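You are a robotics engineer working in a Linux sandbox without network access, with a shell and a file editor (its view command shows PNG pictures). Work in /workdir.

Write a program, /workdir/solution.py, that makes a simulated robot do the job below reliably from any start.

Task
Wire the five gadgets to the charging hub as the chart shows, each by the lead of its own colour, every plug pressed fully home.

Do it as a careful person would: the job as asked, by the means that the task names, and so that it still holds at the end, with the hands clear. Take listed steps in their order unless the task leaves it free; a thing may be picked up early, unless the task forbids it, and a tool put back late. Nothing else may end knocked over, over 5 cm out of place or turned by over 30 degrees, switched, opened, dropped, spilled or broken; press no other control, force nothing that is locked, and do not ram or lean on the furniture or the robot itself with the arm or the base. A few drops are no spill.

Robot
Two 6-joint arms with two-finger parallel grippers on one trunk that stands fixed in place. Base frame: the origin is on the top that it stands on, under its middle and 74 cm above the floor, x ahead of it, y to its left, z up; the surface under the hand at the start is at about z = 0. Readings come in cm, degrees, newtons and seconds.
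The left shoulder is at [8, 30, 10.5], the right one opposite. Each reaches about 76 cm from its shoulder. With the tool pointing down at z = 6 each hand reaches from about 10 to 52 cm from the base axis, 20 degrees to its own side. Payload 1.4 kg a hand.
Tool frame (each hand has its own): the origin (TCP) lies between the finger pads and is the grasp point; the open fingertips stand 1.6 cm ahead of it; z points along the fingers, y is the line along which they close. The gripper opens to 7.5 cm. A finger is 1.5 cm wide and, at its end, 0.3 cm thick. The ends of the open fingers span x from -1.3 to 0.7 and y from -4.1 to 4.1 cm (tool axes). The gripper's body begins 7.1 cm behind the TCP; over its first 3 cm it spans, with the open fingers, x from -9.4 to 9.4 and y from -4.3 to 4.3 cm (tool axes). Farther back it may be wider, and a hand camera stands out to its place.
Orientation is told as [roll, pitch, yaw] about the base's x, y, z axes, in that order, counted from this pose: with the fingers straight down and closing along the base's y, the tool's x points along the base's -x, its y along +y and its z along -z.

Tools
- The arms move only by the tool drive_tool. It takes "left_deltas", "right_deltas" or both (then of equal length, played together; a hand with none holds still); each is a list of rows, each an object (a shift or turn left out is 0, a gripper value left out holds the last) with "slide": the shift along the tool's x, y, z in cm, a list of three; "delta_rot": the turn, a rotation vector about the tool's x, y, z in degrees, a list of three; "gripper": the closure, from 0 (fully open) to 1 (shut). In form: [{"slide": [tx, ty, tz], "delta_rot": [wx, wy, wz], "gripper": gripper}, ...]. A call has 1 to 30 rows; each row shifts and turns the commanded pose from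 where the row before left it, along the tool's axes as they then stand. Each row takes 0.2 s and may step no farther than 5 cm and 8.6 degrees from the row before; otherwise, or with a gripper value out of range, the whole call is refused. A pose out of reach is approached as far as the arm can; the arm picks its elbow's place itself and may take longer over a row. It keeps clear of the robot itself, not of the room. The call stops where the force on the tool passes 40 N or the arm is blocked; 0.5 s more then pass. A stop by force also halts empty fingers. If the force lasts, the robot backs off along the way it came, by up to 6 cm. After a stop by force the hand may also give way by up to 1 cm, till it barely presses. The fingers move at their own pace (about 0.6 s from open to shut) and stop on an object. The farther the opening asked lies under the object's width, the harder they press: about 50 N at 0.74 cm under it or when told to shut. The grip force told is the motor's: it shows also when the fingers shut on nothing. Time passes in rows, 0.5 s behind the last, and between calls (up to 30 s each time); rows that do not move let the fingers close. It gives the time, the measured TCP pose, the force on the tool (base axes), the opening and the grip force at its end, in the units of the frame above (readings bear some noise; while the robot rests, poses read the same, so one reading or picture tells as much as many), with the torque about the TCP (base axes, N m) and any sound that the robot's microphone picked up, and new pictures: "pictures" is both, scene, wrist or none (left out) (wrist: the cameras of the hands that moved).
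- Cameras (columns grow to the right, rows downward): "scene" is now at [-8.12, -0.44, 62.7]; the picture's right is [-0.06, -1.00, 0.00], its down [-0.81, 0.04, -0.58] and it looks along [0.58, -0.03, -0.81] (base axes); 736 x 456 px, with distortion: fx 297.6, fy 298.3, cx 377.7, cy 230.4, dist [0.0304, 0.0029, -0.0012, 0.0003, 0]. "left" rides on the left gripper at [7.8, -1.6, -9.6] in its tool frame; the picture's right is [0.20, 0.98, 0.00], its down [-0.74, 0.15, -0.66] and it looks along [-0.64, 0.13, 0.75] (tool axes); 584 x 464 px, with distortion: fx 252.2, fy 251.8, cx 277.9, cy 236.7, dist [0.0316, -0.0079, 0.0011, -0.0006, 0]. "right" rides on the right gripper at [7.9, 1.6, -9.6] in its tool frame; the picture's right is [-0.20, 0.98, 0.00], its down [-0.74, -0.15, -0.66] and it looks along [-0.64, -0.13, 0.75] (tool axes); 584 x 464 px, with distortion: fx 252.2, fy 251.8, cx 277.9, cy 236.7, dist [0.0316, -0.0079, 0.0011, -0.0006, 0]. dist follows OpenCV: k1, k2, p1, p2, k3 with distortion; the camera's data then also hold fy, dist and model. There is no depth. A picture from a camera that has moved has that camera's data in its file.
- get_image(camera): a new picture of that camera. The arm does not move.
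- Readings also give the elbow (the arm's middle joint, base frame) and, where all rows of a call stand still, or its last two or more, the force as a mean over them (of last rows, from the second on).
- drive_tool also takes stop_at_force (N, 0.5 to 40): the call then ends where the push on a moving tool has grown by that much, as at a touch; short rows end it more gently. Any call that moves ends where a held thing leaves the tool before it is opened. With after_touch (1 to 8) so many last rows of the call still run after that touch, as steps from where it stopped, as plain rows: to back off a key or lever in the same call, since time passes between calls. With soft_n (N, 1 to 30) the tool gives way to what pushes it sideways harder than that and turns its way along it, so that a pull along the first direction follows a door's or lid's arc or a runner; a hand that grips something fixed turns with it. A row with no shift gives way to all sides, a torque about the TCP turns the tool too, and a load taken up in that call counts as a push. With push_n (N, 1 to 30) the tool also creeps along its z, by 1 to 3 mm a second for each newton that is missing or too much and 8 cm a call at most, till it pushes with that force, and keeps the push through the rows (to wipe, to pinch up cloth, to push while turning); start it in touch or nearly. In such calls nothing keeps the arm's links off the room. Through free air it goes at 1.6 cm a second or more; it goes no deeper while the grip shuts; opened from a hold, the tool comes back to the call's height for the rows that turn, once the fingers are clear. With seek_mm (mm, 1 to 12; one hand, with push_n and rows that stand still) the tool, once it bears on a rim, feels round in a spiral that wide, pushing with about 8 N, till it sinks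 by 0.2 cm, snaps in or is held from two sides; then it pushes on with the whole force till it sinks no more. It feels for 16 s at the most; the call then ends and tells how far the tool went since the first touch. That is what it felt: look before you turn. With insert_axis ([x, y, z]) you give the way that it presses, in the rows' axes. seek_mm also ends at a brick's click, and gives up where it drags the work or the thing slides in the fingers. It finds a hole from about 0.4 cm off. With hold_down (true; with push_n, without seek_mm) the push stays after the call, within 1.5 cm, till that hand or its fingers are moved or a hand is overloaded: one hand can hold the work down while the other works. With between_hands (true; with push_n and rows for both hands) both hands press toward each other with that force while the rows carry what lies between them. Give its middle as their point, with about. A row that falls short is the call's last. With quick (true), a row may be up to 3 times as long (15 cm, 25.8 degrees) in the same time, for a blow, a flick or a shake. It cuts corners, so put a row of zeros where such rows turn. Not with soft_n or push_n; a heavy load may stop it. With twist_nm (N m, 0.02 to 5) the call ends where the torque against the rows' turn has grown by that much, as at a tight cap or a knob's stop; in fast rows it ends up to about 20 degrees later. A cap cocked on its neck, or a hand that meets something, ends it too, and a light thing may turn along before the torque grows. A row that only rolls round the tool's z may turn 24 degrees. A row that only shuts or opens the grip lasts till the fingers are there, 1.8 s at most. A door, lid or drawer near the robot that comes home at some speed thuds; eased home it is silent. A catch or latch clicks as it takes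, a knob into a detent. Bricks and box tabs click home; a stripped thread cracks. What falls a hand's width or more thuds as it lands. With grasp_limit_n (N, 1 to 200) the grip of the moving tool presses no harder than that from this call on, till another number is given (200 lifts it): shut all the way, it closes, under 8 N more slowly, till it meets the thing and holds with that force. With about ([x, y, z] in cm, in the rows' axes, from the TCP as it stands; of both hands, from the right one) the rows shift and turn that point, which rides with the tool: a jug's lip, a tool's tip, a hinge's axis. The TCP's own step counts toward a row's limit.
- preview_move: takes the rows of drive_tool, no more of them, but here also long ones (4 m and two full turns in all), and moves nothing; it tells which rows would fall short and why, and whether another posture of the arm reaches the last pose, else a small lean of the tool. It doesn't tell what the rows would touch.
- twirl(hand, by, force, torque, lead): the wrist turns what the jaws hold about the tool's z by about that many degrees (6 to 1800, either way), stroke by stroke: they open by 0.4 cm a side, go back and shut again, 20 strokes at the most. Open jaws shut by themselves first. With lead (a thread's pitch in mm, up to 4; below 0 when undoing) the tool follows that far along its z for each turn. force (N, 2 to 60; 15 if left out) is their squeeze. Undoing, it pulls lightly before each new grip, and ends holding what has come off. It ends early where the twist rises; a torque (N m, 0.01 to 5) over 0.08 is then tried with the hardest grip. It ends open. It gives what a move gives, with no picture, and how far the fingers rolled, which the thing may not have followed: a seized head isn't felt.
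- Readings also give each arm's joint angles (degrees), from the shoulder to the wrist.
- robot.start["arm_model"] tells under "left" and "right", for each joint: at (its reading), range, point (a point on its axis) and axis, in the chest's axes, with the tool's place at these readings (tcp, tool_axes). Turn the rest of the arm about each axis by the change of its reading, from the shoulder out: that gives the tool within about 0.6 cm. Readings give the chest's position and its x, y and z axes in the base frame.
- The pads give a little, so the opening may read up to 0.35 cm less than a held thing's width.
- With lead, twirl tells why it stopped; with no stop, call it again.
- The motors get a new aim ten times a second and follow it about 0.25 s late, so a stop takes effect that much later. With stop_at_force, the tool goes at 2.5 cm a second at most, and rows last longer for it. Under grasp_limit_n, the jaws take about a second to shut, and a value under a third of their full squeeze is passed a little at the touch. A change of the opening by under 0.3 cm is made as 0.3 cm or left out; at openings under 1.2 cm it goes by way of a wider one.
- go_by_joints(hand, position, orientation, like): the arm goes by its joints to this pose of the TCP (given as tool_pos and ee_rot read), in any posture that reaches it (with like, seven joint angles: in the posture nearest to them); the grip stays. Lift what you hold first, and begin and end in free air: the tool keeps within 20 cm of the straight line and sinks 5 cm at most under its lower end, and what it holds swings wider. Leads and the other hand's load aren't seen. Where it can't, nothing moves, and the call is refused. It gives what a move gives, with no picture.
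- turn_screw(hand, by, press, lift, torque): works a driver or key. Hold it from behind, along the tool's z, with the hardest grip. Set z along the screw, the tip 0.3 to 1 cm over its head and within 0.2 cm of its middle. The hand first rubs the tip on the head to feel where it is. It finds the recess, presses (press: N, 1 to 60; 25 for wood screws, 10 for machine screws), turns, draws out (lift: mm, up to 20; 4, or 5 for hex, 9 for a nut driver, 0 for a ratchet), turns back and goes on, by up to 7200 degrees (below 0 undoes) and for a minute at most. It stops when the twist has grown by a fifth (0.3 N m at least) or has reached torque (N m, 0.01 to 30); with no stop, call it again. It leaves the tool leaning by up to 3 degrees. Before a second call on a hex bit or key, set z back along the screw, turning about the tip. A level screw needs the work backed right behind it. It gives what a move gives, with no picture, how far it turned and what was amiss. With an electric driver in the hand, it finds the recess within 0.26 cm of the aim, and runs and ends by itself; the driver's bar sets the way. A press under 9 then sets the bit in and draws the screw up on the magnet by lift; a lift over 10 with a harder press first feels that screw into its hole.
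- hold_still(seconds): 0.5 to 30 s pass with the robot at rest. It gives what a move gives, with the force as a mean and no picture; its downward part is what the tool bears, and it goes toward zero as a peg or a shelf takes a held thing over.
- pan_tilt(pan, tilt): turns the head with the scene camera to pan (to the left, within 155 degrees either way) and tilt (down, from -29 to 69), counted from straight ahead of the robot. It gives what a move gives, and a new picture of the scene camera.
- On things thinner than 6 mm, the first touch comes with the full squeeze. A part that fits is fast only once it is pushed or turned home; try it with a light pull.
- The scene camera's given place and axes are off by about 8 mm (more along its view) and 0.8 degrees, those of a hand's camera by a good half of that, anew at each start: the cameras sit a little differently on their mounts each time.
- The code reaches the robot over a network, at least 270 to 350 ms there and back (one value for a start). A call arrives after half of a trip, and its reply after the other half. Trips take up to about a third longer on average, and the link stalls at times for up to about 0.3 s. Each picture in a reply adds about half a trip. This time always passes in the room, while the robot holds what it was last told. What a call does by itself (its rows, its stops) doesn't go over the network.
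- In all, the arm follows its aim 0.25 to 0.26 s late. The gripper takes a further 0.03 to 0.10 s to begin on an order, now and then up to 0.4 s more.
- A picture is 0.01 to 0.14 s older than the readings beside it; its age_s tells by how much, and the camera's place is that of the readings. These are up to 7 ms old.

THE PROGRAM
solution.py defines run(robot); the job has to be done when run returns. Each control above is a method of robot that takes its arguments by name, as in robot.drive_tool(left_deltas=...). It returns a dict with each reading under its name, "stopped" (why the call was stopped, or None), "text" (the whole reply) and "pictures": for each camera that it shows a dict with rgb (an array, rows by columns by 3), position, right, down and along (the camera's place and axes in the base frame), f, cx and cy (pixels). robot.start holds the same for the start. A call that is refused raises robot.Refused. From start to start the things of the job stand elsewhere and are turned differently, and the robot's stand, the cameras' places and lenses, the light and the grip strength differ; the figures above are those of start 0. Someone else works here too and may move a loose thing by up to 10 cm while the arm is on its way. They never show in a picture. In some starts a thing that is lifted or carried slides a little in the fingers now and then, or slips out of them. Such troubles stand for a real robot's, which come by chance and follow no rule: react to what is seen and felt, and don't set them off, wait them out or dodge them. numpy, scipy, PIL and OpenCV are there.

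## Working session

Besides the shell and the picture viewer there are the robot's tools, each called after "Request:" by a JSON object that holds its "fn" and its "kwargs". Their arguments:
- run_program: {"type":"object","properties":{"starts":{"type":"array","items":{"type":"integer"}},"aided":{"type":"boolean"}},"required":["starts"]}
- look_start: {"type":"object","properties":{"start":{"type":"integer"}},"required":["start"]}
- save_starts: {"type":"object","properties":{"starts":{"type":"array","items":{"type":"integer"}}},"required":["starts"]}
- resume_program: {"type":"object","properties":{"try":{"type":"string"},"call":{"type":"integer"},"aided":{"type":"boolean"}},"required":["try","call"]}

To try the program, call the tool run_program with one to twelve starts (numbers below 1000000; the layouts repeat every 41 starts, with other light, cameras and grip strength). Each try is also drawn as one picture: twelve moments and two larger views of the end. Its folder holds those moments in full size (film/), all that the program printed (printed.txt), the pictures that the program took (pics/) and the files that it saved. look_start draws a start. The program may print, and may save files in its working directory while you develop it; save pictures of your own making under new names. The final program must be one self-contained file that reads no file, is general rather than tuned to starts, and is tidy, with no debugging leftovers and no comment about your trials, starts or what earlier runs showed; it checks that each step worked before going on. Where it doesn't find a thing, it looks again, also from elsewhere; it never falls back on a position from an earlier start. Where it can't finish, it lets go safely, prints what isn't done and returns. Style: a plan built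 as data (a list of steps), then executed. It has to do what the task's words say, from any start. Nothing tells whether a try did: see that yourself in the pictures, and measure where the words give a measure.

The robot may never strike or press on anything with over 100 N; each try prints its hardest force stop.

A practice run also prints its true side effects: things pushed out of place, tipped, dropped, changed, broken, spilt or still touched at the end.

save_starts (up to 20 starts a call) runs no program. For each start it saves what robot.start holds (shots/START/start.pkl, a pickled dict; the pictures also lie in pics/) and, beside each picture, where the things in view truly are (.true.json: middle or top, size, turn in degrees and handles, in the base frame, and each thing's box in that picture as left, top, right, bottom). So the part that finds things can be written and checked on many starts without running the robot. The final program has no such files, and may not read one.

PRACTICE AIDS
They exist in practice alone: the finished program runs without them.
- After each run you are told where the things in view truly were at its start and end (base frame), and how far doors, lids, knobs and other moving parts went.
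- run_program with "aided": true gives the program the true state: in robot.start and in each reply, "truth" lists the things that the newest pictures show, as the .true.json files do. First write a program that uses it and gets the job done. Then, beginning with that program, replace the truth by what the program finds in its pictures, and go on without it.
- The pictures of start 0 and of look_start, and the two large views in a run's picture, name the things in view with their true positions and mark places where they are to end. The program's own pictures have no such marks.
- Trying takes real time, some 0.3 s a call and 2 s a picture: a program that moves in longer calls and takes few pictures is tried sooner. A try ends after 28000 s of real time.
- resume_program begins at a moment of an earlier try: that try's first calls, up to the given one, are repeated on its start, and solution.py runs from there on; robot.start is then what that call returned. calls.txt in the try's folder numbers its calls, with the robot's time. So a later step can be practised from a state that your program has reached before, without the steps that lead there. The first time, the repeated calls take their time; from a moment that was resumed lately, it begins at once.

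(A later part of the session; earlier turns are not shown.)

```bash
cd /workdir && ls && wc -l parts/*.py
```

```text
F0.pkl
V0.pkl
__pycache__
build.py
cal0.pkl
cal0.py
calls.pkl
dbg.py
devhead.py
devlib.py
ds.py
e1.py
e2.py
e3.py
ed.py
faces.py
fake.py
final.py
fiterr.py
gauge2.py
geo.py
hubs.pkl
hv.py
kin.py
last.py
lay.py
lay2.py
lg.py
log.txt
mont.py
parts
pics
prog.py
res.sh
runs
sfm.py
shots
show.sh
solution.py
start0
t1.py
t2.py
t_cal.py
t_chk.py
t_close.py
t_face.py
t_g.py
t_held.py
t_plan.py
t_reach.py
t_res.py
t_sur.py
t_tab.py
t_tip.py
t_trace.py
t_tug.py
t_val.py
t_why.py
tips.py
tr.py
v
x.py
    23 parts/p0_head.py
   177 parts/p1_kin.py
   184 parts/p2_view.py
   340 parts/p3_things.py
   122 parts/p4_faces.py
   280 parts/p5_motion.py
   149 parts/p6_station.py
   225 parts/p7_gadgets.py
   524 parts/p8_plugs.py
    73 parts/p9_run.py
  2097 total
```

```bash
cd /workdir && cat parts/p0*.py parts/p1*.py parts/p2*.py
```

```text
"""Wires five gadgets to a charging hub as the wall chart shows.

The head camera finds the chart, the hub, the gadgets and the plugs.  Both arms are calibrated
against what their own cameras see.  The gadgets are stood against the rail behind them, which
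takes the push, and every plug is then picked up, lined up with its socket by the hand's camera
and pressed until it snaps home.  Lengths are in cm, angles in degrees, forces in newtons.
"""
import contextlib
import functools
import itertools
import re
from dataclasses import dataclass, replace

import cv2
import numpy as np
from PIL import Image, ImageDraw, ImageFont
from scipy.optimize import least_squares, minimize
from scipy.spatial.transform import Rotation


class Trouble(Exception):
    """A step did not work; it may be tried again after a new look."""


# ---------------------------------------------------------------- kinematics

SIDE = {"left": 1.0, "right": -1.0}
SHOULDER, UPPER_ARM, FOREARM, CRANK, WRIST = 2.0, 26.4, 24.5, 6.0, 7.4
TCP_FROM_WRIST = np.array([4.4, 0.0, 16.6])
JOINT_LOW = np.array([-145, -84, 6, -85, -85, -115.0])
JOINT_HIGH = np.array([145, 114, 170, 86, 85, 115.0])
STIFFNESS = np.radians([8000, 8000, 8000, 1000, 1000, 1000.0])  # N cm per degree
DOWN = np.diag([-1.0, 1.0, -1.0])
UP = np.array([0.0, 0.0, 1.0])


def rx(angle):
    c, s = np.cos(np.radians(angle)), np.sin(np.radians(angle))
    return np.array([[1, 0, 0], [0, c, -s], [0, s, c]])


def ry(angle):
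    c, s = np.cos(np.radians(angle)), np.sin(np.radians(angle))
    return np.array([[c, 0, s], [0, 1, 0], [-s, 0, c]])


def rz(angle):
    c, s = np.cos(np.radians(angle)), np.sin(np.radians(angle))
    return np.array([[c, -s, 0], [s, c, 0], [0, 0, 1]])


def turn(vector):
    return cv2.Rodrigues(np.radians(np.asarray(vector, float)))[0]


def turn_vector(matrix):
    return Rotation.from_matrix(matrix).as_rotvec(degrees=True)


def wrap(angle):
    return (angle + 180) % 360 - 180


def along(heading):
    return rz(heading)[:, 0]


def bearing(vector):
    return np.degrees(np.arctan2(vector[1], vector[0]))


def distance(a, b):
    """Distance on the table."""
    return np.hypot(a[0] - b[0], a[1] - b[1])


def aim(heading, tilt):
    """Tool axes with the fingers raised by tilt from straight down toward the heading."""
    return rz(heading) @ ry(-tilt) @ DOWN


def tilt_of(axes):
    return np.degrees(np.arctan2(-axes[2, 0], -axes[2, 2]))


def arm_base(hand):
    return np.array([6.0, 30.0 * SIDE[hand], 10.5])


def arm_links(hand, q):
    """The arm's corner points from the shoulder to the wrist, and the tool's axes."""
    axes = rz(q[0])
    shoulder = arm_base(hand) + axes[:, 0] * SHOULDER
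    axes = axes @ ry(q[1])
    elbow = shoulder + axes[:, 2] * UPPER_ARM
    axes = axes @ ry(q[2])
    crank = elbow - axes[:, 0] * CRANK
    forearm_end = crank + axes[:, 2] * FOREARM
    axes = axes @ ry(q[3])
    wrist = forearm_end + axes[:, 2] * WRIST
    return np.array([shoulder, elbow, crank, forearm_end, wrist]), axes @ rx(q[4]) @ rz(q[5])


def forward(hand, q):
    points, axes = arm_links(hand, q)
    return points[-1] + axes @ TCP_FROM_WRIST, axes


def inverse(hand, position, axes):
    """Joint angles for a tool pose with the wrist ahead of the arm's base, or None."""
    wrist = position - axes @ TCP_FROM_WRIST - arm_base(hand)
    swing = bearing(wrist)
    m = rz(-swing) @ axes
    pitch = (np.degrees(np.arctan2(m[0, 2], m[2, 2])) + 60) % 360 - 60
    out = np.hypot(wrist[0], wrist[1]) - SHOULDER - WRIST * np.sin(np.radians(pitch))
    up = wrist[2] - WRIST * np.cos(np.radians(pitch))
    lower = np.hypot(FOREARM, CRANK)
    cosine = (out ** 2 + up ** 2 - UPPER_ARM ** 2 - lower ** 2) / (2 * UPPER_ARM * lower)
    if abs(cosine) > 0.97:
        return None
    bend = np.arccos(cosine)
    shoulder = np.degrees(np.arctan2(out, up) - np.arctan2(lower * np.sin(bend), UPPER_ARM + lower * cosine))
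    elbow = np.degrees(bend + np.arctan2(CRANK, FOREARM))
    return np.array([swing, shoulder, elbow, pitch - shoulder - elbow,
                     np.degrees(np.arcsin(np.clip(-m[1, 2], -1, 1))), np.degrees(np.arctan2(m[1, 0], m[1, 1]))])


def read_joints(reply, hand):
    j, s = reply[hand + "_joint angles"], SIDE[hand]
    return np.array([-s * j[0], j[1], j[3], j[4], -s * (j[5] - 90), -s * j[6]])


def read_pose(reply, hand):
    axes = Rotation.from_euler("xyz", reply[hand + "_ee_rot"], degrees=True).as_matrix() @ DOWN
    return np.array(reply[hand + "_tool_pos"], float), axes


class ArmModel:
    """Maps an arm's joint readings to where its tool and its camera truly are."""

    # joint zeros, camera turn, camera shift, base shift, base tilt
    SPREAD = np.array([2.0] * 3 + [3.0] * 3 + [0.4] * 3 + [0.3] * 3 + [0.8] * 3 + [0.7] * 2)

    def __init__(self, hand, start):
        self.hand = hand
        self.errors = np.zeros(len(self.SPREAD))
        position, axes = read_pose(start, hand)
        view = View(start["pictures"][hand])
        self.mount = axes.T @ (view.position - position), axes.T @ view.axes

    def base(self):
        tilt = turn([*self.errors[15:17], 0])
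        return arm_base(self.hand) + self.errors[12:15] - tilt @ arm_base(self.hand), tilt

    def tool(self, q):
        shift, tilt = self.base()
        position, axes = forward(self.hand, q + self.errors[:6])
        return shift + tilt @ position, tilt @ axes

    def links(self, q):
        shift, tilt = self.base()
        points, axes = arm_links(self.hand, q + self.errors[:6])
        return shift + points @ tilt.T, tilt @ axes

    def camera_in_tool(self):
        return self.mount[0] + self.errors[9:12], turn(self.errors[6:9]) @ self.mount[1]

    def camera(self, q):
        position, axes = self.tool(q)
        offset, camera_axes = self.camera_in_tool()
        return position + axes @ offset, axes @ camera_axes

    def joints(self, position, axes):
        """The readings at which the tool truly has this pose, or None if it is out of reach."""
        shift, tilt = self.base()
        q = inverse(self.hand, tilt.T @ (position - shift), tilt.T @ axes)
        if q is None:
            return None
        q = q - self.errors[:6]
        return q if (q > JOINT_LOW).all() and (q < JOINT_HIGH).all() else None

    def lead_for_force(self, q, force, point):
        """How far each joint must be told beyond q to push with this force at this point of the tool."""
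        poses = [self.tool(q + nudge) for nudge in np.vstack([np.zeros(6), 0.01 * np.eye(6)])]
        places = np.array([position + axes @ point for position, axes in poses])
        return (places[1:] - places[0]) @ force / np.radians(0.01) / STIFFNESS


class HeadModel:
    """Corrects the given place of the head camera for how it sits on its mount."""

    SPREAD = np.array([0.7] * 3 + [0.6, 0.6, 1.0])

    def __init__(self):
        self.errors = np.zeros(len(self.SPREAD))

    def camera(self, picture):
        view = View(picture)
        return view.position + view.axes @ self.errors[3:], view.axes @ turn(self.errors[:3])


# ---------------------------------------------------------------- cameras and calibration

class View:
    """A picture with the place it was taken from."""

    def __init__(self, picture, pose=None):
        self.picture = picture
        self.rgb = np.ascontiguousarray(picture["rgb"])
        self.lens = np.array([[picture["f"], 0, picture["cx"]],
                              [0, picture.get("fy", picture["f"]), picture["cy"]], [0, 0, 1.0]])
        self.dist = np.array(picture.get("dist", [0] * 5), float)
        if pose is None:
            u, _, v = np.linalg.svd(np.array([picture["right"], picture["down"], picture["along"]], float).T)
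            pose = np.array(picture["position"], float), u @ v
        self.position, self.axes = pose

    def project(self, points):
        local = (points - self.position) @ self.axes
        depth = np.maximum(local[..., 2], 1e-3)
        x, y = np.clip(local[..., 0] / depth, -3, 3), np.clip(local[..., 1] / depth, -3, 3)
        k1, k2, p1, p2, k3 = self.dist
        r = np.minimum(x * x + y * y, 3.0)
        gain = 1 + r * (k1 + r * (k2 + r * k3))
        u = x * gain + 2 * p1 * x * y + p2 * (r + 2 * x * x)
        v = y * gain + 2 * p2 * x * y + p1 * (r + 2 * y * y)
        pixels = np.stack([self.lens[0, 0] * u + self.lens[0, 2], self.lens[1, 1] * v + self.lens[1, 2]], -1)
        return np.where(local[..., 2:] > 1.0, pixels, -1000.0)

    def local_rays(self, pixels):
        flat = cv2.undistortPoints(np.array(pixels, float).reshape(-1, 1, 2), self.lens, self.dist)[:, 0]
        rays = np.c_[flat, np.ones(len(flat))]
        return rays / np.linalg.norm(rays, axis=1, keepdims=True)

    def on_level(self, pixels, height):
        """Where the rays through these pixels cross a level plane."""
        rays = self.local_rays(pixels) @ self.axes.T
        return self.position + rays * ((height - self.position[2]) / np.minimum(rays[:, 2:], -1e-3))

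    def sample(self, points, image=None, outside=0):
        """The picture (or a map laid over it) at a grid of points."""
        pixels = self.project(points).astype(np.float32)
        return cv2.remap(self.rgb if image is None else image, pixels, None, cv2.INTER_LINEAR,
                         borderMode=cv2.BORDER_CONSTANT, borderValue=(outside,) * 4)

    def shows(self, points, border=0):
        pixels = self.project(points)
        return ((pixels >= border) & (pixels < np.array(self.rgb.shape[1::-1]) - border)).all(-1)


def plane_grid(origin, across, down, across_steps, down_steps):
    return origin + across_steps[None, :, None] * across + down_steps[:, None, None] * down


def matched_rays(views):
    """Features seen in two views: the two view numbers and the two rays in camera axes."""
    sift = cv2.SIFT_create(nfeatures=1500, contrastThreshold=0.012, enable_precise_upscale=True)
    features = []
    for view in views:
        grey = cv2.normalize(cv2.cvtColor(view.rgb, cv2.COLOR_RGB2GRAY), None, 0, 255, cv2.NORM_MINMAX)
        points, marks = sift.detectAndCompute(grey, None)
        marks = np.sqrt(marks / marks.sum(1, keepdims=True))
        features.append((view.local_rays([p.pt for p in points]), marks))
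    found = []
    for a, b in itertools.combinations(range(len(views)), 2):
        likeness = features[a][1] @ features[b][1].T
        rows = np.arange(len(likeness))
        best = likeness.argmax(1)
        first = likeness[rows, best]
        mutual = likeness.argmax(0)[best] == rows
        likeness[rows, best] = 0
        keep = mutual & (1 - first < 0.6 * (1 - likeness.max(1)))
        ray_a, ray_b = features[a][0][keep], features[b][0][best[keep]]
        miss = epipolar_miss(ray_a @ views[a].axes.T, ray_b @ views[b].axes.T, views[b].position - views[a].position)
        keep = (abs(miss) < 9) & (np.linalg.norm(ray_a - ray_b, axis=1) > 0.02)  # the hand's own fingers stand still
        if keep.sum() < 12:
            continue
        ray_a, ray_b = ray_a[keep], ray_b[keep]
        _, agree = cv2.findEssentialMat(ray_a[:, :2] / ray_a[:, 2:], ray_b[:, :2] / ray_b[:, 2:], np.eye(3),
                                        cv2.RANSAC, 0.99, 0.005)
        if agree is not None and agree.sum() >= 10:
            keep = agree[:, 0] > 0
            found.append(np.c_[np.full((keep.sum(), 2), (a, b)), ray_a[keep], ray_b[keep]])
    if not found:
        raise Trouble("the cameras have nothing in common to calibrate by")
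    found = np.vstack(found)
    return found[:, 0].astype(int), found[:, 1].astype(int), found[:, 2:5], found[:, 5:]


def epipolar_miss(ray_a, ray_b, baseline):
    """The angle by which two rays miss each other."""
    baseline = baseline / np.maximum(np.linalg.norm(baseline, axis=-1, keepdims=True), 1e-6)
    normal_a, normal_b = np.cross(baseline, ray_a), np.cross(baseline, ray_b)
    return np.degrees((normal_a * ray_b).sum(1) / np.sqrt((normal_a ** 2 + normal_b ** 2).sum(1) + 1e-6))


def crossing_points(place_a, ray_a, place_b, ray_b):
    cosine = (ray_a * ray_b).sum(1)
    baseline = place_b - place_a
    reach = ((baseline * ray_a).sum(1) - cosine * (baseline * ray_b).sum(1)) / (1 - cosine ** 2 + 1e-9)
    return place_a + ray_a * reach[:, None]


def find_table(points):
    """Picks out the points of the lowest well-filled plane near z = 0."""
    near = (abs(points[:, 2]) < 4) & (points[:, 0] > 5) & (points[:, 0] < 70)
    best, best_score = near, -np.inf
    for slope in itertools.product(np.arange(-0.04, 0.041, 0.005), repeat=2):
        height = points[near, 2] - points[near, :2] @ slope
        counts, edges = np.histogram(height, np.arange(-8, 8, 0.1))
        score = np.convolve(counts, [1, 2, 3, 3, 2, 1, 0, -1, -2, -2, -2], "full")[2:2 + len(counts)]
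        if score.max() > best_score:
            best_score = score.max()
            best = near & (abs(points[:, 2] - points[:, :2] @ slope - edges[score.argmax()]) < 0.5)
    return best


def calibrate(shots):
    """Fits the errors of the models so that all pictures agree and the table lies at z = 0.

    Each shot is (model, what the model needs to place the camera, picture).
    """
    models = list(dict.fromkeys(model for model, _, _ in shots))
    starts = np.cumsum([0] + [len(model.SPREAD) for model in models])
    play = [[0.02] * 6 if isinstance(model, HeadModel) else [0.2] * 3 + [0.07] * 3 for model, _, _ in shots]
    spread = np.concatenate([model.SPREAD for model in models] + play)
    a, b, local_a, local_b = matched_rays([View(picture, model.camera(at)) for model, at, picture in shots])

    def model_poses(values):
        for model, start in zip(models, starts):
            model.errors = values[start:start + len(model.SPREAD)].copy()
        poses = [model.camera(at) for model, at, _ in shots]
        return np.array([pose[0] for pose in poses]), np.array([pose[1] for pose in poses])

    def pose_slopes(values):
        places, axes = model_poses(values)
        slopes = np.c_[np.zeros((6 * len(shots), starts[-1])), np.eye(6 * len(shots))]
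        for k in range(starts[-1]):
            new_places, new_axes = model_poses(values + 1e-3 * np.eye(len(values))[k])
            slopes[:, k] = np.c_[turn_vector(new_axes @ axes.transpose(0, 2, 1)), new_places - places].ravel() / 1e-3
        return slopes

    def sight_lines(values):
        places, axes = model_poses(values)
        loose = values[starts[-1]:].reshape(-1, 6)
        places, axes = places + loose[:, 3:], Rotation.from_rotvec(loose[:, :3], degrees=True).as_matrix() @ axes
        return [places[a], np.einsum("nij,nj->ni", axes[a], local_a), places[b], np.einsum("nij,nj->ni", axes[b], local_b)]

    def misses(lines):
        return np.stack([epipolar_miss(lines[1], lines[3], lines[2] - lines[0]), crossing_points(*lines)[:, 2]])

    values = np.zeros(len(spread))
    on_table = np.zeros(len(a), bool)
    columns = np.c_[6 * a[:, None] + np.arange(6), 6 * b[:, None] + np.arange(6)]
    for step, width in enumerate([3, 2, 1, 0.6, 0.3, 0.2, 0.15, 0.15, 0.15, 0.12, 0.12, 0.12, 0.12]):
        lines = sight_lines(values)
        miss = misses(lines)
        points = crossing_points(*lines)
        blur = np.radians(0.12) * np.linalg.norm(points - lines[0], axis=1) / np.linalg.norm(
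            np.cross(lines[1], lines[3]), axis=1) + 0.05
        if step == 7:
            sharp = (abs(miss[0]) < 0.3) & (blur < 0.4)
            on_table[sharp] = find_table(points[sharp])
        slopes = []
        for end, k in itertools.product((0, 2), range(6)):
            moved = list(lines)
            if k < 3:
                moved[end + 1] = lines[end + 1] @ turn(1e-3 * np.eye(3)[k]).T
            else:
                moved[end] = lines[end] + 1e-3 * np.eye(3)[k - 3]
            slopes.append((misses(moved) - miss) / 1e-3)
        slopes = np.stack(slopes, -1)
        weight = np.stack([0.3 / (width ** 2 + miss[0] ** 2),
                           0.3 * on_table / (blur ** 2 + (miss[1] ** 2 if step > 7 else 0))])
        normal, pull = np.zeros((6 * len(shots),) * 2), np.zeros(6 * len(shots))
        np.add.at(normal, (columns[:, :, None], columns[:, None, :]), np.einsum("kn,kni,knj->nij", weight, slopes, slopes))
        np.add.at(pull, columns, np.einsum("kn,kni->ni", weight * miss, slopes))
        chain = pose_slopes(values)
        values = values - np.linalg.solve(chain.T @ normal @ chain + np.diag(spread ** -2.0),
                                          chain.T @ pull + values / spread ** 2)
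    good = abs(misses(sight_lines(values))[0]) < 0.25
    calibrate.debug = values[starts[-1]:].reshape(-1, 6), np.bincount(np.r_[a[good], b[good]], minlength=len(shots)), points, on_table, good  #DEV
    return np.bincount(np.r_[a[good], b[good]], minlength=len(shots))
```

```bash
cd /workdir && cat parts/p3*.py parts/p4*.py
```

```text
# ---------------------------------------------------------------- the things and how they look

def block(x0, x1, width, z0, z1):
    return np.array(list(itertools.product((x0, x1), (-width / 2, width / 2), (z0, z1))), float)


def drum(radius, z0, z1):
    return np.array([radius * along(a) + z * UP for a in range(0, 360, 30) for z in (z0, z1)])


@dataclass(frozen=True)
class Face:
    """A printed side of a thing.  Its marks are (text, y, height on the side, width, height, ink)."""
    origin: tuple
    up: tuple
    width: float
    marks: tuple  # ink is above 0 if lighter than the ground, below 0 if darker


@dataclass(frozen=True)
class Body:
    """A thing with sockets.  Its x runs from the face, through its middle, to its back."""
    name: str
    depth: float
    width: float
    height: float
    solids: tuple  # the parts that have its colour
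    socket: str
    lettering: tuple
    socket_ys: tuple = (0.0,)
    lead: float = 40.0  # about how far apart its lead lets the two plugs lie

    @property
    def face(self):
        sockets = tuple((text, y, SOCKET_HEIGHT, *look) for y in self.socket_ys for text, *look in SOCKET_MARKS[self.socket])
        return Face((-self.depth / 2, 0, 0), (0, 0, 1), self.width, self.lettering + sockets)


@dataclass(frozen=True)
class PlugShape:
    """A plug.  Its x runs toward the metal tip and is 0 at the front of the handle."""
    width: float
    height: float
    length: float
    tip: float
    tip_width: float


SOCKET_HEIGHT = 2.8
RAIL_HEIGHT = 4.0
HUB_TAB = 1.9  # how far the tabs that hold the hub stand out from its sides
PORT_OFFSETS = {1: 7.2, 2: 3.6, 3: 0.0, 4: -3.6, 5: -7.2}
SOCKET_MARKS = {"wide": (("box", 1.5, 0.75, 0.5), ("box", 1.32, 0.57, 0.0)),
                "flat": (("box", 1.1, 0.5, 0.4), ("box", 0.88, 0.32, -0.7)),
                "round": (("dot", 0.8, 0.8, 0.4), ("dot", 0.58, 0.58, -0.7))}
PLUGS = {"wide": PlugShape(1.8, 1.0, 2.7, 0.9, 1.2),
         "flat": PlugShape(1.4, 0.9, 2.7, 0.7, 0.8),
         "round": PlugShape(1.2, 1.1, 2.7, 1.0, 0.55)}
HUB = Body("hub", 7.8, 19.6, 5.8, (block(-3.9, 3.9, 19.6, 0, 5.8),), "wide",
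           tuple((str(n), y, 4.8, 0.6 if n == 1 else 0.95, 1.65, 1) for n, y in PORT_OFFSETS.items()),
           tuple(PORT_OFFSETS.values()))
HUB_TOP = Face((0, 0, HUB.height), (1, 0, 0), HUB.width,
               (("USB CHARGING HUB  60 W", 0, 2.4, 13.7, 0.8, 0.8),
                *((str(n), y, -1.7, 1.0 if n == 1 else 1.5, 2.8, 1) for n, y in PORT_OFFSETS.items())))
GADGETS = {
    "red": Body("pocket radio", 6.0, 11.0, 8.5, (block(-3, 3, 11, 0, 7.5),), "round",
                (("RADIO", 0, 4.68, 4.83, 1.12, 1), ("5V IN", 0, 1.17, 2.4, 0.75, 1), ("box", 0, 6.47, 9.28, 1.0, 0.8),
                 *(("box", y, 1.2 + 0.5 * k, 2.4, 0.18, -0.6) for y in (-3.5, 3.5) for k in range(7)))),
    "blue": Body("battery pack", 8.5, 7.2, 13.8, (block(-4.25, 4.25, 7.2, 0, 11.2),), "flat",
                 (("BATTERY", 0, 4.68, 5.55, 0.92, 1), ("5V IN", 0, 1.17, 2.4, 0.75, 1), ("40000 mAh", 0, 8.17, 4.2, 0.62, 0.7)),
                 lead=27.0),
    "white": Body("wifi router", 6.5, 8.0, 14.5, (block(-3.25, 3.25, 8, 0, 9.7),), "flat",
                  (("ROUTER", 0, 4.67, 6.08, 1.08, -1), ("5V IN", 0, 1.17, 2.4, 0.75, -0.7), ("WIFI", 0, 6.67, 2.62, 0.92, -0.7),
                   *(("dot", y, 8.02, 0.43, 0.43, -0.8) for y in (1.53, 0.42, -0.71, -1.83))), lead=27.0),
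    "yellow": Body("emergency lantern", 8.2, 8.2, 15.0, (block(-4.1, 4.1, 8.2, 0, 5.8), drum(3.9, 13.2, 14.4)), "round",
                   (("LANTERN", 0, 4.66, 6.25, 0.92, -1), ("5V IN", 0, 1.17, 2.4, 0.75, -0.7))),
    "green": Body("mosquito trap", 8.8, 8.8, 13.5, (block(-4.4, 4.4, 8.8, 0, 5.8), drum(3.9, 11.7, 12.9)), "flat",
                  (("TRAP", 0, 4.67, 4.35, 1.15, 1), ("5V IN", 0, 1.17, 2.4, 0.75, 1)))}

WOOD = np.array([0.8, 0.56])  # the table's green and blue as shares of its red
# Colours as multiples of the table's own colour, which cancels the light and the camera's cast.
TINTS = {"red": (0.8, 0.33, 0.44), "blue": (0.28, 0.55, 1.35), "green": (0.45, 1.05, 0.97),
         "yellow": (1.3, 1.3, 0.55), "white": (1.2, 1.42, 1.92)}
# The share of its colour that a thin cord keeps in a head view.
CORD_LEVELS = {"red": 0.25, "blue": 0.35, "green": 0.25, "yellow": 0.45, "white": 0.6}


def placed(points, pose):
    return points @ rz(pose[2]).T + [pose[0], pose[1], 0]


def ramp(value, low, high):
    return np.clip((value - low) / (high - low), 0, 1)


def shares_against(relative):
    light = relative.mean(2)
    chroma = (relative - light[..., None]) / (light[..., None] + 0.03)
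    shares = {}
    for colour, tint in TINTS.items():
        direction = np.array(tint, np.float32) / np.float32(np.mean(tint)) - 1
        size = np.linalg.norm(direction)
        toward = chroma @ (direction / size)
        aside = np.sqrt(np.maximum((chroma ** 2).sum(2) - toward ** 2, 0))
        shares[colour] = ramp(toward - 1.7 * np.maximum(aside - 0.04, 0), 0, size) * ramp(light, 0.12, 0.25)
    strong = np.max([shares[colour] for colour in TINTS if colour != "white"], 0)
    shares["grey"] = shares["white"] * (1 - ramp(shares["blue"], 0.5, 0.75))
    shares["white"] = shares["grey"] * ramp(relative[..., 0], 0.45, 0.75)
    shares["bright white"] = shares["grey"] * ramp(relative[..., 0], 0.85, 1.05)
    brown = np.maximum(chroma[..., 0] - chroma[..., 2], 0)
    shares["dark"] = (1 - ramp(light + brown, 0.5, 0.65)) * (1 - ramp(strong, 0.4, 0.7))
    return {name: share.astype(np.float32) for name, share in shares.items()}


def colour_shares(view, centre, radius):
    """For each colour, how much of it every pixel holds.  The table round the centre is the reference."""
    steps = np.linspace(-radius, radius, 70)
    grid = plane_grid(np.array([centre[0], centre[1], 0]), along(0), along(90), steps, steps)
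    table = view.sample(grid)[view.shows(grid, 2)].astype(np.float32)
    table = table[(abs(table[:, 1:] - table[:, :1] * WOOD) < table[:, :1] * [0.12, 0.17]).all(1) & (table[:, 0] > 55)]
    if len(table) < 20:
        raise Trouble("the table is not in the picture")
    relative = view.rgb / np.median(table, axis=0)
    smooth = cv2.blur(relative, (3, 3))
    bare = (np.ptp(smooth, axis=2) < 0.16 * smooth.mean(2)) & (smooth.mean(2) > 0.45)
    bare = cv2.erode(bare.astype(np.float32), np.ones((5, 5)))
    nearby = (cv2.GaussianBlur(relative * bare[..., None], (0, 0), 14) + 0.05) / (
        cv2.GaussianBlur(bare, (0, 0), 14)[..., None] + 0.05)
    shares = shares_against(relative / nearby)
    blurred = shares_against(cv2.GaussianBlur(relative / nearby, (0, 0), 0.8))
    return shares | {colour + " cord": np.minimum(blurred[colour] / level, 1) for colour, level in CORD_LEVELS.items()}


def evidence(shares, colour):
    """+1 where a pixel has the colour, -1 where it shows bare table, 0 where something else may hide it."""
    other = np.max([shares[name] for name in (*TINTS, "dark") if name != colour], 0)
    own = ramp(shares[colour], 0.3, 0.7) if colour in ("white", "blue") else ramp(shares[colour], 0.2, 0.55)
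    return own - (1 - own) * (1 - ramp(other, 0.35, 0.7))


def covered(view, solids, grow=0):
    """The pixels that these convex solids cover."""
    mask = np.zeros(view.rgb.shape[:2], np.uint8)
    for solid in solids:
        pixels = view.project(solid)
        pixels = pixels[pixels[:, 0] > -999]
        if len(pixels) > 2:
            cv2.fillConvexPoly(mask, cv2.convexHull(np.round(pixels).astype(np.int32)), 1)
    return cv2.dilate(mask, np.ones((2 * grow + 1,) * 2, np.uint8)) > 0


class Outline:
    """Sums a map over the outline of a convex solid, smoothly in the solid's place."""

    STEPS = (np.arange(24) + 0.5) / 24

    def __init__(self, view, values):
        self.view = view
        self.rows = np.cumsum(values, 1, dtype=np.float32) - values / 2
        self.rows[[0, -1]] = 0

    def total(self, solid):
        corners = cv2.convexHull(self.view.project(solid).astype(np.float32))[:, 0]
        edges = np.roll(corners, -1, 0) - corners
        points = (corners[:, None] + edges[:, None] * self.STEPS[:, None]).astype(np.float32)
        sums = cv2.remap(self.rows, points, None, cv2.INTER_LINEAR, borderMode=cv2.BORDER_REPLICATE)
        return float(sums.mean(1) @ edges[:, 1])


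def best_fit(score, start, steps, rounds=120):
    start = np.array(start, float)
    result = minimize(lambda x: -score(x), start, method="Nelder-Mead",
                      options={"initial_simplex": np.vstack([start, start + np.diag(steps)]), "maxfev": rounds})
    return result.x, -result.fun


def fit_outlines(parts, pose, steps):
    """The pose on the table at which the parts, each (Outline, solid), cover most of their colours."""
    return best_fit(lambda p: sum(outline.total(placed(solid, p)) for outline, solid in parts), pose, steps)


def area(view, solid):
    return cv2.contourArea(cv2.convexHull(view.project(solid).astype(np.float32)))


def find_body(view, values, body, x_range, y_range):
    """The pose of the hub or a gadget in a head view, or None."""
    xs, ys = np.arange(*x_range), np.arange(*y_range)
    inner = np.vstack([solid.mean(0) + (solid - solid.mean(0)) * k for solid in body.solids for k in (0.4, 0.8)])
    score = np.mean([view.sample(plane_grid(point, along(0), along(90), xs, ys), values) for point in inner], 0)
    row, column = np.unravel_index(score.argmax(), score.shape)
    outline = Outline(view, values)
    parts = [(outline, solid) for solid in body.solids]
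    if body is HUB:
        place, total = best_fit(lambda p: outline.total(placed(body.solids[0], (*p, 0))), (xs[column], ys[row]), (1, 1))
        pose = np.r_[place, 0.0]
    else:
        pose, total = max((fit_outlines(parts, (xs[column], ys[row], h), (1, 1, 8)) for h in (-25, 0, 25)),
                          key=lambda fit: fit[1])
        if abs(body.depth - body.width) < 0.5:
            pose[2] = (pose[2] + 45) % 90 - 45
    return pose if total > 0.25 * sum(area(view, placed(solid, pose)) for solid in body.solids) else None


def plug_solids(shape):
    """Handle and metal tip of a plug that lies on the table."""
    middle = shape.height / 2
    return (block(-shape.length, 0, shape.width - 0.1, 0.08, shape.height - 0.03),
            block(0.15, shape.tip, shape.tip_width, middle - 0.2, middle + 0.2))


def plug_kernel(cell):
    """Answers to a plug's handle in a map from above: filled, and bare on either side."""
    steps = np.arange(-round(3 / cell), round(3 / cell) + 1) * cell
    x, y = np.meshgrid(abs(steps), abs(steps))
    handle = (x < 1.3) & (y < 0.6)
    beside = (x < 2.2) & (y > 1.3) & (y < 1.9)
    return handle / handle.sum() - 0.8 * beside / beside.sum()


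@dataclass
class Sighting:
    """A plug as one picture shows it."""
    pose: np.ndarray
    quality: float  # about 1 for a clear plug with a lead behind it
    breadth: float  # the width of its handle

    @property
    def middle(self):
        return self.pose[:2] - 1.35 * along(self.pose[2])[:2]


def lead_behind(view, cord, middle, heading):
    """How plainly a lead runs back from a handle with this middle and heading."""
    steps = np.arange(0.6, 2.9, 0.25)
    lines = np.array([[middle - 1.9 * along(heading) - step * along(heading + bend) + rise * step * UP for step in steps]
                      for bend in range(-30, 31, 6) for rise in (-0.1, 0.2)])
    return np.sort(view.sample(lines, cord), 1)[:, :6].mean(1).max()


def find_plugs(view, shares, colour, shape, hidden, x_range, y_range, cell, count):
    """The likeliest plugs of one colour that lie on the table, best first."""
    own, cord = (np.where(hidden, np.float32(0), shares[name]) for name in (colour, colour + " cord"))
    xs, ys = np.arange(*x_range, cell), np.arange(*y_range, cell)
    above = view.sample(plane_grid(0.6 * UP, along(0), along(90), xs, ys),
                        np.minimum(own, shares["bright white"]) if colour == "white" else own)
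    kernel = plug_kernel(cell).astype(np.float32)
    centre = (len(kernel) - 1) / 2
    headings = np.arange(0, 180, 15)
    scores = np.array([cv2.filter2D(above, -1, cv2.warpAffine(
        kernel, cv2.getRotationMatrix2D((centre, centre), -float(h), 1), kernel.shape)) for h in headings])
    best = scores.max(0)
    metal = Outline(view, shares["grey"] - 0.4 - (own if colour != "white" else 0))
    handle, tip = plug_solids(shape)
    found = []
    for _ in range(count):
        row, column = np.unravel_index(best.argmax(), best.shape)
        strength = best[row, column]
        if strength < 0.2:
            break
        cv2.circle(best, (int(column), int(row)), int(1.5 / cell), 0, -1)
        middle = np.array([xs[column], ys[row], 0.5])
        heading = headings[scores[:, row, column].argmax()]
        heading = max((heading, heading + 180), key=lambda h: lead_behind(view, cord, middle, h))
        level = max(np.percentile(view.sample(plane_grid(
            middle, along(heading), along(heading + 90), np.linspace(-1, 1, 9), np.linspace(-0.4, 0.4, 5)), own), 50), 0.3)
        filled = np.minimum(own / level, 1)
        coloured = Outline(view, np.where(hidden, -0.3, 2 * filled - 1))
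        pose, total = fit_outlines([(coloured, handle), (metal, tip)],
                                   (*(middle + 1.35 * along(heading))[:2], heading), (0.3, 0.3, 8))
        middle = placed(np.array([-1.35, 0, 0.5]), pose)
        section = view.sample(plane_grid(middle, along(pose[2]), along(pose[2] + 90),
                                         np.linspace(-0.8, 0.8, 9), np.arange(-1.6, 1.65, 0.1)), own / level)
        quality = (min(total / area(view, placed(handle, pose)) / 0.6, 1) * min(strength / 0.4, 1)
                   * (0.5 + 0.5 * min(lead_behind(view, cord, middle, pose[2]) / 0.5, 1)))
        sighting = Sighting(np.array([*pose[:2], wrap(pose[2])]), quality, 0.1 * np.median(section.sum(0)) * level ** 0.5)
        if all(distance(sighting.middle, other.middle) > 1.1 for other in found):
            found.append(sighting)
    return sorted(found, key=lambda sighting: -sighting.quality)


def find_wall(view, shares, hub):
    """The y at which the table ends on the left, or at which the view does."""
    ys = np.arange(hub[1] + 25, hub[1] + 70, 0.5)
    grid = plane_grid(np.zeros(3), along(90), along(0), ys, np.arange(15.0, 70))
    bare = (view.sample(grid, np.max([shares[name] for name in (*TINTS, "grey", "dark")], 0), outside=1) < 0.3).mean(0)
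    return ys[bare > 0.2].max() if (bare > 0.2).any() else ys[0]


def read_chart(view, shares, hub):
    """The port of each colour: the chart has one row a port, each with a bar in the lead's colour."""
    grid = plane_grid(np.array([hub[0] + HUB.depth, hub[1], 0]), along(90), ry(30) @ UP,
                      np.arange(45, -45, -0.25), np.arange(55, 3, -0.25))
    bars = {}
    for colour in ("red", "blue", "green", "yellow"):
        filled = cv2.blur(view.sample(grid, np.maximum(evidence(shares, colour), 0)), (90, 15))[:-28]
        if filled.max() < 0.15:
            return None
        bars[colour] = np.unravel_index(filled.argmax(), filled.shape)
    order = sorted(bars, key=bars.get)
    rows, columns = np.array([bars[colour] for colour in order]).T
    gaps = np.diff(rows)
    if np.ptp(columns) > 25 or gaps.min() < 12:
        return None
    if gaps.max() > 1.5 * gaps.min():
        order.insert(gaps.argmax() + 1, "white")
    else:  # the white row is the first or the last: it is where one more number tag stands
        grey = cv2.GaussianBlur(view.sample(grid).mean(2).astype(np.float32), (0, 0), 2)
        middle = int(np.median(columns))

        def tag_strip(row):
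            return cv2.getRectSubPix(grey, (60, 21), (middle - 105.0, float(row)))

        usual = np.mean([tag_strip(row) for row in rows], 0)
        above, below = (cv2.matchTemplate(tag_strip(row), usual, cv2.TM_CCOEFF_NORMED).item()
                        for row in (rows[0] - gaps.mean(), rows[-1] + gaps.mean()))
        order.insert(0 if above > below else 4, "white")
    return {colour: port for port, colour in enumerate(order, 1)}


def body_hull(body, pose):
    return placed(block(-body.depth / 2, body.depth / 2, body.width, 0, body.height), pose)


def rail_x(hub):
    return hub[0] + HUB.depth / 2 + 0.25


def find_gadget(view, shares, colour, hub):
    values = evidence(shares, colour)
    rail = block(rail_x(hub), rail_x(hub) + 1, 100, 0, RAIL_HEIGHT) + [0, hub[1], 0]
    values[covered(view, [rail]) & (values < 0)] = 0
    rows, columns = np.mgrid[:values.shape[0], :values.shape[1]]
    floor = view.on_level(np.c_[columns.ravel(), rows.ravel()], 0).reshape(*values.shape, 3)
    if colour == "white":  # the chart's stand and the walls are white as well
        values[(floor[..., 0] > rail_x(hub) + 4) | (abs(floor[..., 1] - hub[1]) > 46)] = 0
    return find_body(view, values, GADGETS[colour], (hub[0] - 24, hub[0] + (5 if colour == "white" else 22)),
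                     (hub[1] - 56, hub[1] + 48))



# ---------------------------------------------------------------- measuring finely

CELL = 0.07  # the size of a pixel in the map of a face


def stencil(text):
    if text == "box":
        return np.ones((40, 40), np.float32)
    image = Image.new("L", (1400, 120))
    if text == "dot":
        ImageDraw.Draw(image).ellipse((10, 10, 90, 90), 255)
    else:
        ImageDraw.Draw(image).text((10, 10), text, 255, ImageFont.load_default(80), stroke_width=2)
    return np.asarray(image.crop(image.getbbox()), np.float32) / 255


def face_steps(face, more_across=0.0, more_down=0.0):
    """The y of each column and the height of each row in the map of a face."""
    top = max(z + height / 2 for _, _, z, _, height, _ in face.marks) + 0.15
    bottom = min(z - height / 2 for _, _, z, _, height, _ in face.marks) - 0.25
    columns, rows = round((face.width / 2 - 0.45) / CELL) + round(more_across / CELL), round(more_down / CELL)
    return -CELL * np.arange(-columns, columns + 1), top - CELL * np.arange(-rows, round((top - bottom) / CELL) + rows)


@functools.cache
def face_ink(face):
    ys, zs = face_steps(face)
    fine = np.zeros((5 * len(zs), 5 * len(ys)), np.float32)
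    for text, y, z, width, height, ink in face.marks:
        left, top, columns, rows = np.round(np.array(
            [ys[0] + CELL / 2 - y - width / 2, zs[0] + CELL / 2 - z - height / 2, width, height]) * 5 / CELL).astype(int)
        patch = fine[top:top + rows, left:left + columns]
        patch += (ink - patch) * cv2.resize(stencil(text), (columns, rows), interpolation=cv2.INTER_AREA)
    return cv2.resize(fine, (len(ys), len(zs)), interpolation=cv2.INTER_AREA)


def face_match(view, hidden, face, pose, across, down):
    """How well the face fits the picture for each shift from this pose: rows downward, columns to the right."""
    origin = placed(np.array(face.origin), pose)
    grid = plane_grid(origin, along(pose[2] + 90), rz(pose[2]) @ face.up, *face_steps(face, across, down))
    grey = view.sample(grid, cv2.cvtColor(view.rgb, cv2.COLOR_RGB2GRAY))
    seen = view.sample(grid, (~hidden).astype(np.float32))
    if seen.max() > 0.5:
        grey[seen < 0.5] = np.median(grey[seen > 0.5])
    ground = cv2.medianBlur(grey, 51 if face is HUB_TOP else 31).astype(np.float32)
    marks = np.clip((grey - ground) / (ground + 40), -0.45, 0.6) * seen
    pixel = np.linalg.norm(origin - view.position) / view.lens[0, 0]
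    ink = cv2.GaussianBlur(face_ink(face), (0, 0), 0.8 * pixel / CELL)
    ink -= ink.mean()
    energy = cv2.matchTemplate(marks * marks, np.ones_like(ink), cv2.TM_CCORR) + 1e-3 * ink.size
    ink_seen = 0.85 * np.maximum(cv2.matchTemplate(seen, ink * ink, cv2.TM_CCORR), 0) + 0.15 * (ink * ink).sum()
    return cv2.matchTemplate(marks, ink, cv2.TM_CCORR) / np.sqrt(energy * ink_seen)


def peak(values):
    """How far from the middle of a row of cells it peaks."""
    k = np.clip(values.argmax(), 1, len(values) - 2)
    a, b, c = values[k - 1:k + 2]
    return CELL * (k + np.clip(0.5 * (a - c) / min(a - 2 * b + c, -1e-9), -1, 1) - (len(values) - 1) / 2)


def face_shift(looks, face, pose, across, down):
    """How far within its plane a face lies from its supposed place in some (view, hidden) looks, and how well it fits."""
    matches = np.array([face_match(*look, face, pose, across, down) for look in looks])
    total = (np.maximum(matches, 0) ** 2).sum(0)
    row, column = np.unravel_index(total.argmax(), total.shape)
    shift = -peak(total[row]) * along(90) - peak(total[:, column]) * np.array(face.up)
    return rz(pose[2]) @ shift, matches[:, row, column].max()


def locate(view, hidden, body, pose):
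    """The pose near this one at which a gadget's face best fits a picture from above, and how well it fits."""
    def fits(values):
        trial = np.array([*(pose + values[0] * along(pose[2]))[:2], pose[2] + values[1]])
        trial[:2] += body.depth / 2 * (along(trial[2]) - along(pose[2]))[:2]
        return trial, face_match(view, hidden, body.face, trial, 2.0, 0)[0]

    def score(values):
        return fits(values)[1].max()

    start = max(itertools.product(np.arange(-1.75, 1.8, 0.35), (0, -7, 7, -14, 14)), key=score)
    found, match = fits(best_fit(score, start, (0.2, 3), 40)[0])
    found[:2] -= peak(match) * along(found[2] + 90)[:2]
    return found, match.max()


def find_face(view, hidden, body, pose):
    """How far the face of the hub or a gadget lies from its supposed place in a picture from close by, and the fit."""
    def at_depth(depth):
        back = depth * along(pose[2])
        shift, fit = face_shift([(view, hidden)], body.face, pose + back, 1.4, 0.9)
        return back + shift, fit

    depths = np.arange(-1.2, 1.3, 0.3)
    fits = np.array([at_depth(depth)[1] for depth in depths])
    return at_depth(peak(fits - 0.02 * depths ** 2) * 0.3 / CELL)


def find_held(view, shares, colour, shape, pose):
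    """Corrects the place of a plug in the hand by the lower half of its handle's rear; also gives the fit.

    The top is no guide: seen at so flat an angle it mirrors the room.
    """
    place, axes = pose

    def solid(shift, margin=0.0):
        half, bottom = shape.width / 2 - 0.03 + margin, 0.03 - shape.height / 2 - margin
        return place + (np.r_[0, shift] + block(-shape.length, 0.7 - shape.length, 2 * half, bottom, 0.1)) @ axes.T

    own = shares[colour]
    level = max(np.percentile(own[covered(view, [solid(np.zeros(2), 0.2)])], 80), 0.25)
    outline = Outline(view, 2 * ramp(own, 0.25 * level, 0.75 * level).astype(np.float32) - 1)

    def score(shift):
        inner, outer = solid(shift), solid(shift, 0.25)
        return (2 * outline.total(inner) - outline.total(outer)) / area(view, outer) - 0.02 * ((shift / [0.3, 0.5]) ** 2).sum()

    shift, fit = max((best_fit(score, (0, z), (0.1, 0.1), 60) for z in (0, -0.4, 0.4)), key=lambda fit: fit[1])
    note("held", shift, round(fit, 2), round(level, 2))  #DEV
    return place + axes[:, 1:] @ shift, fit
```

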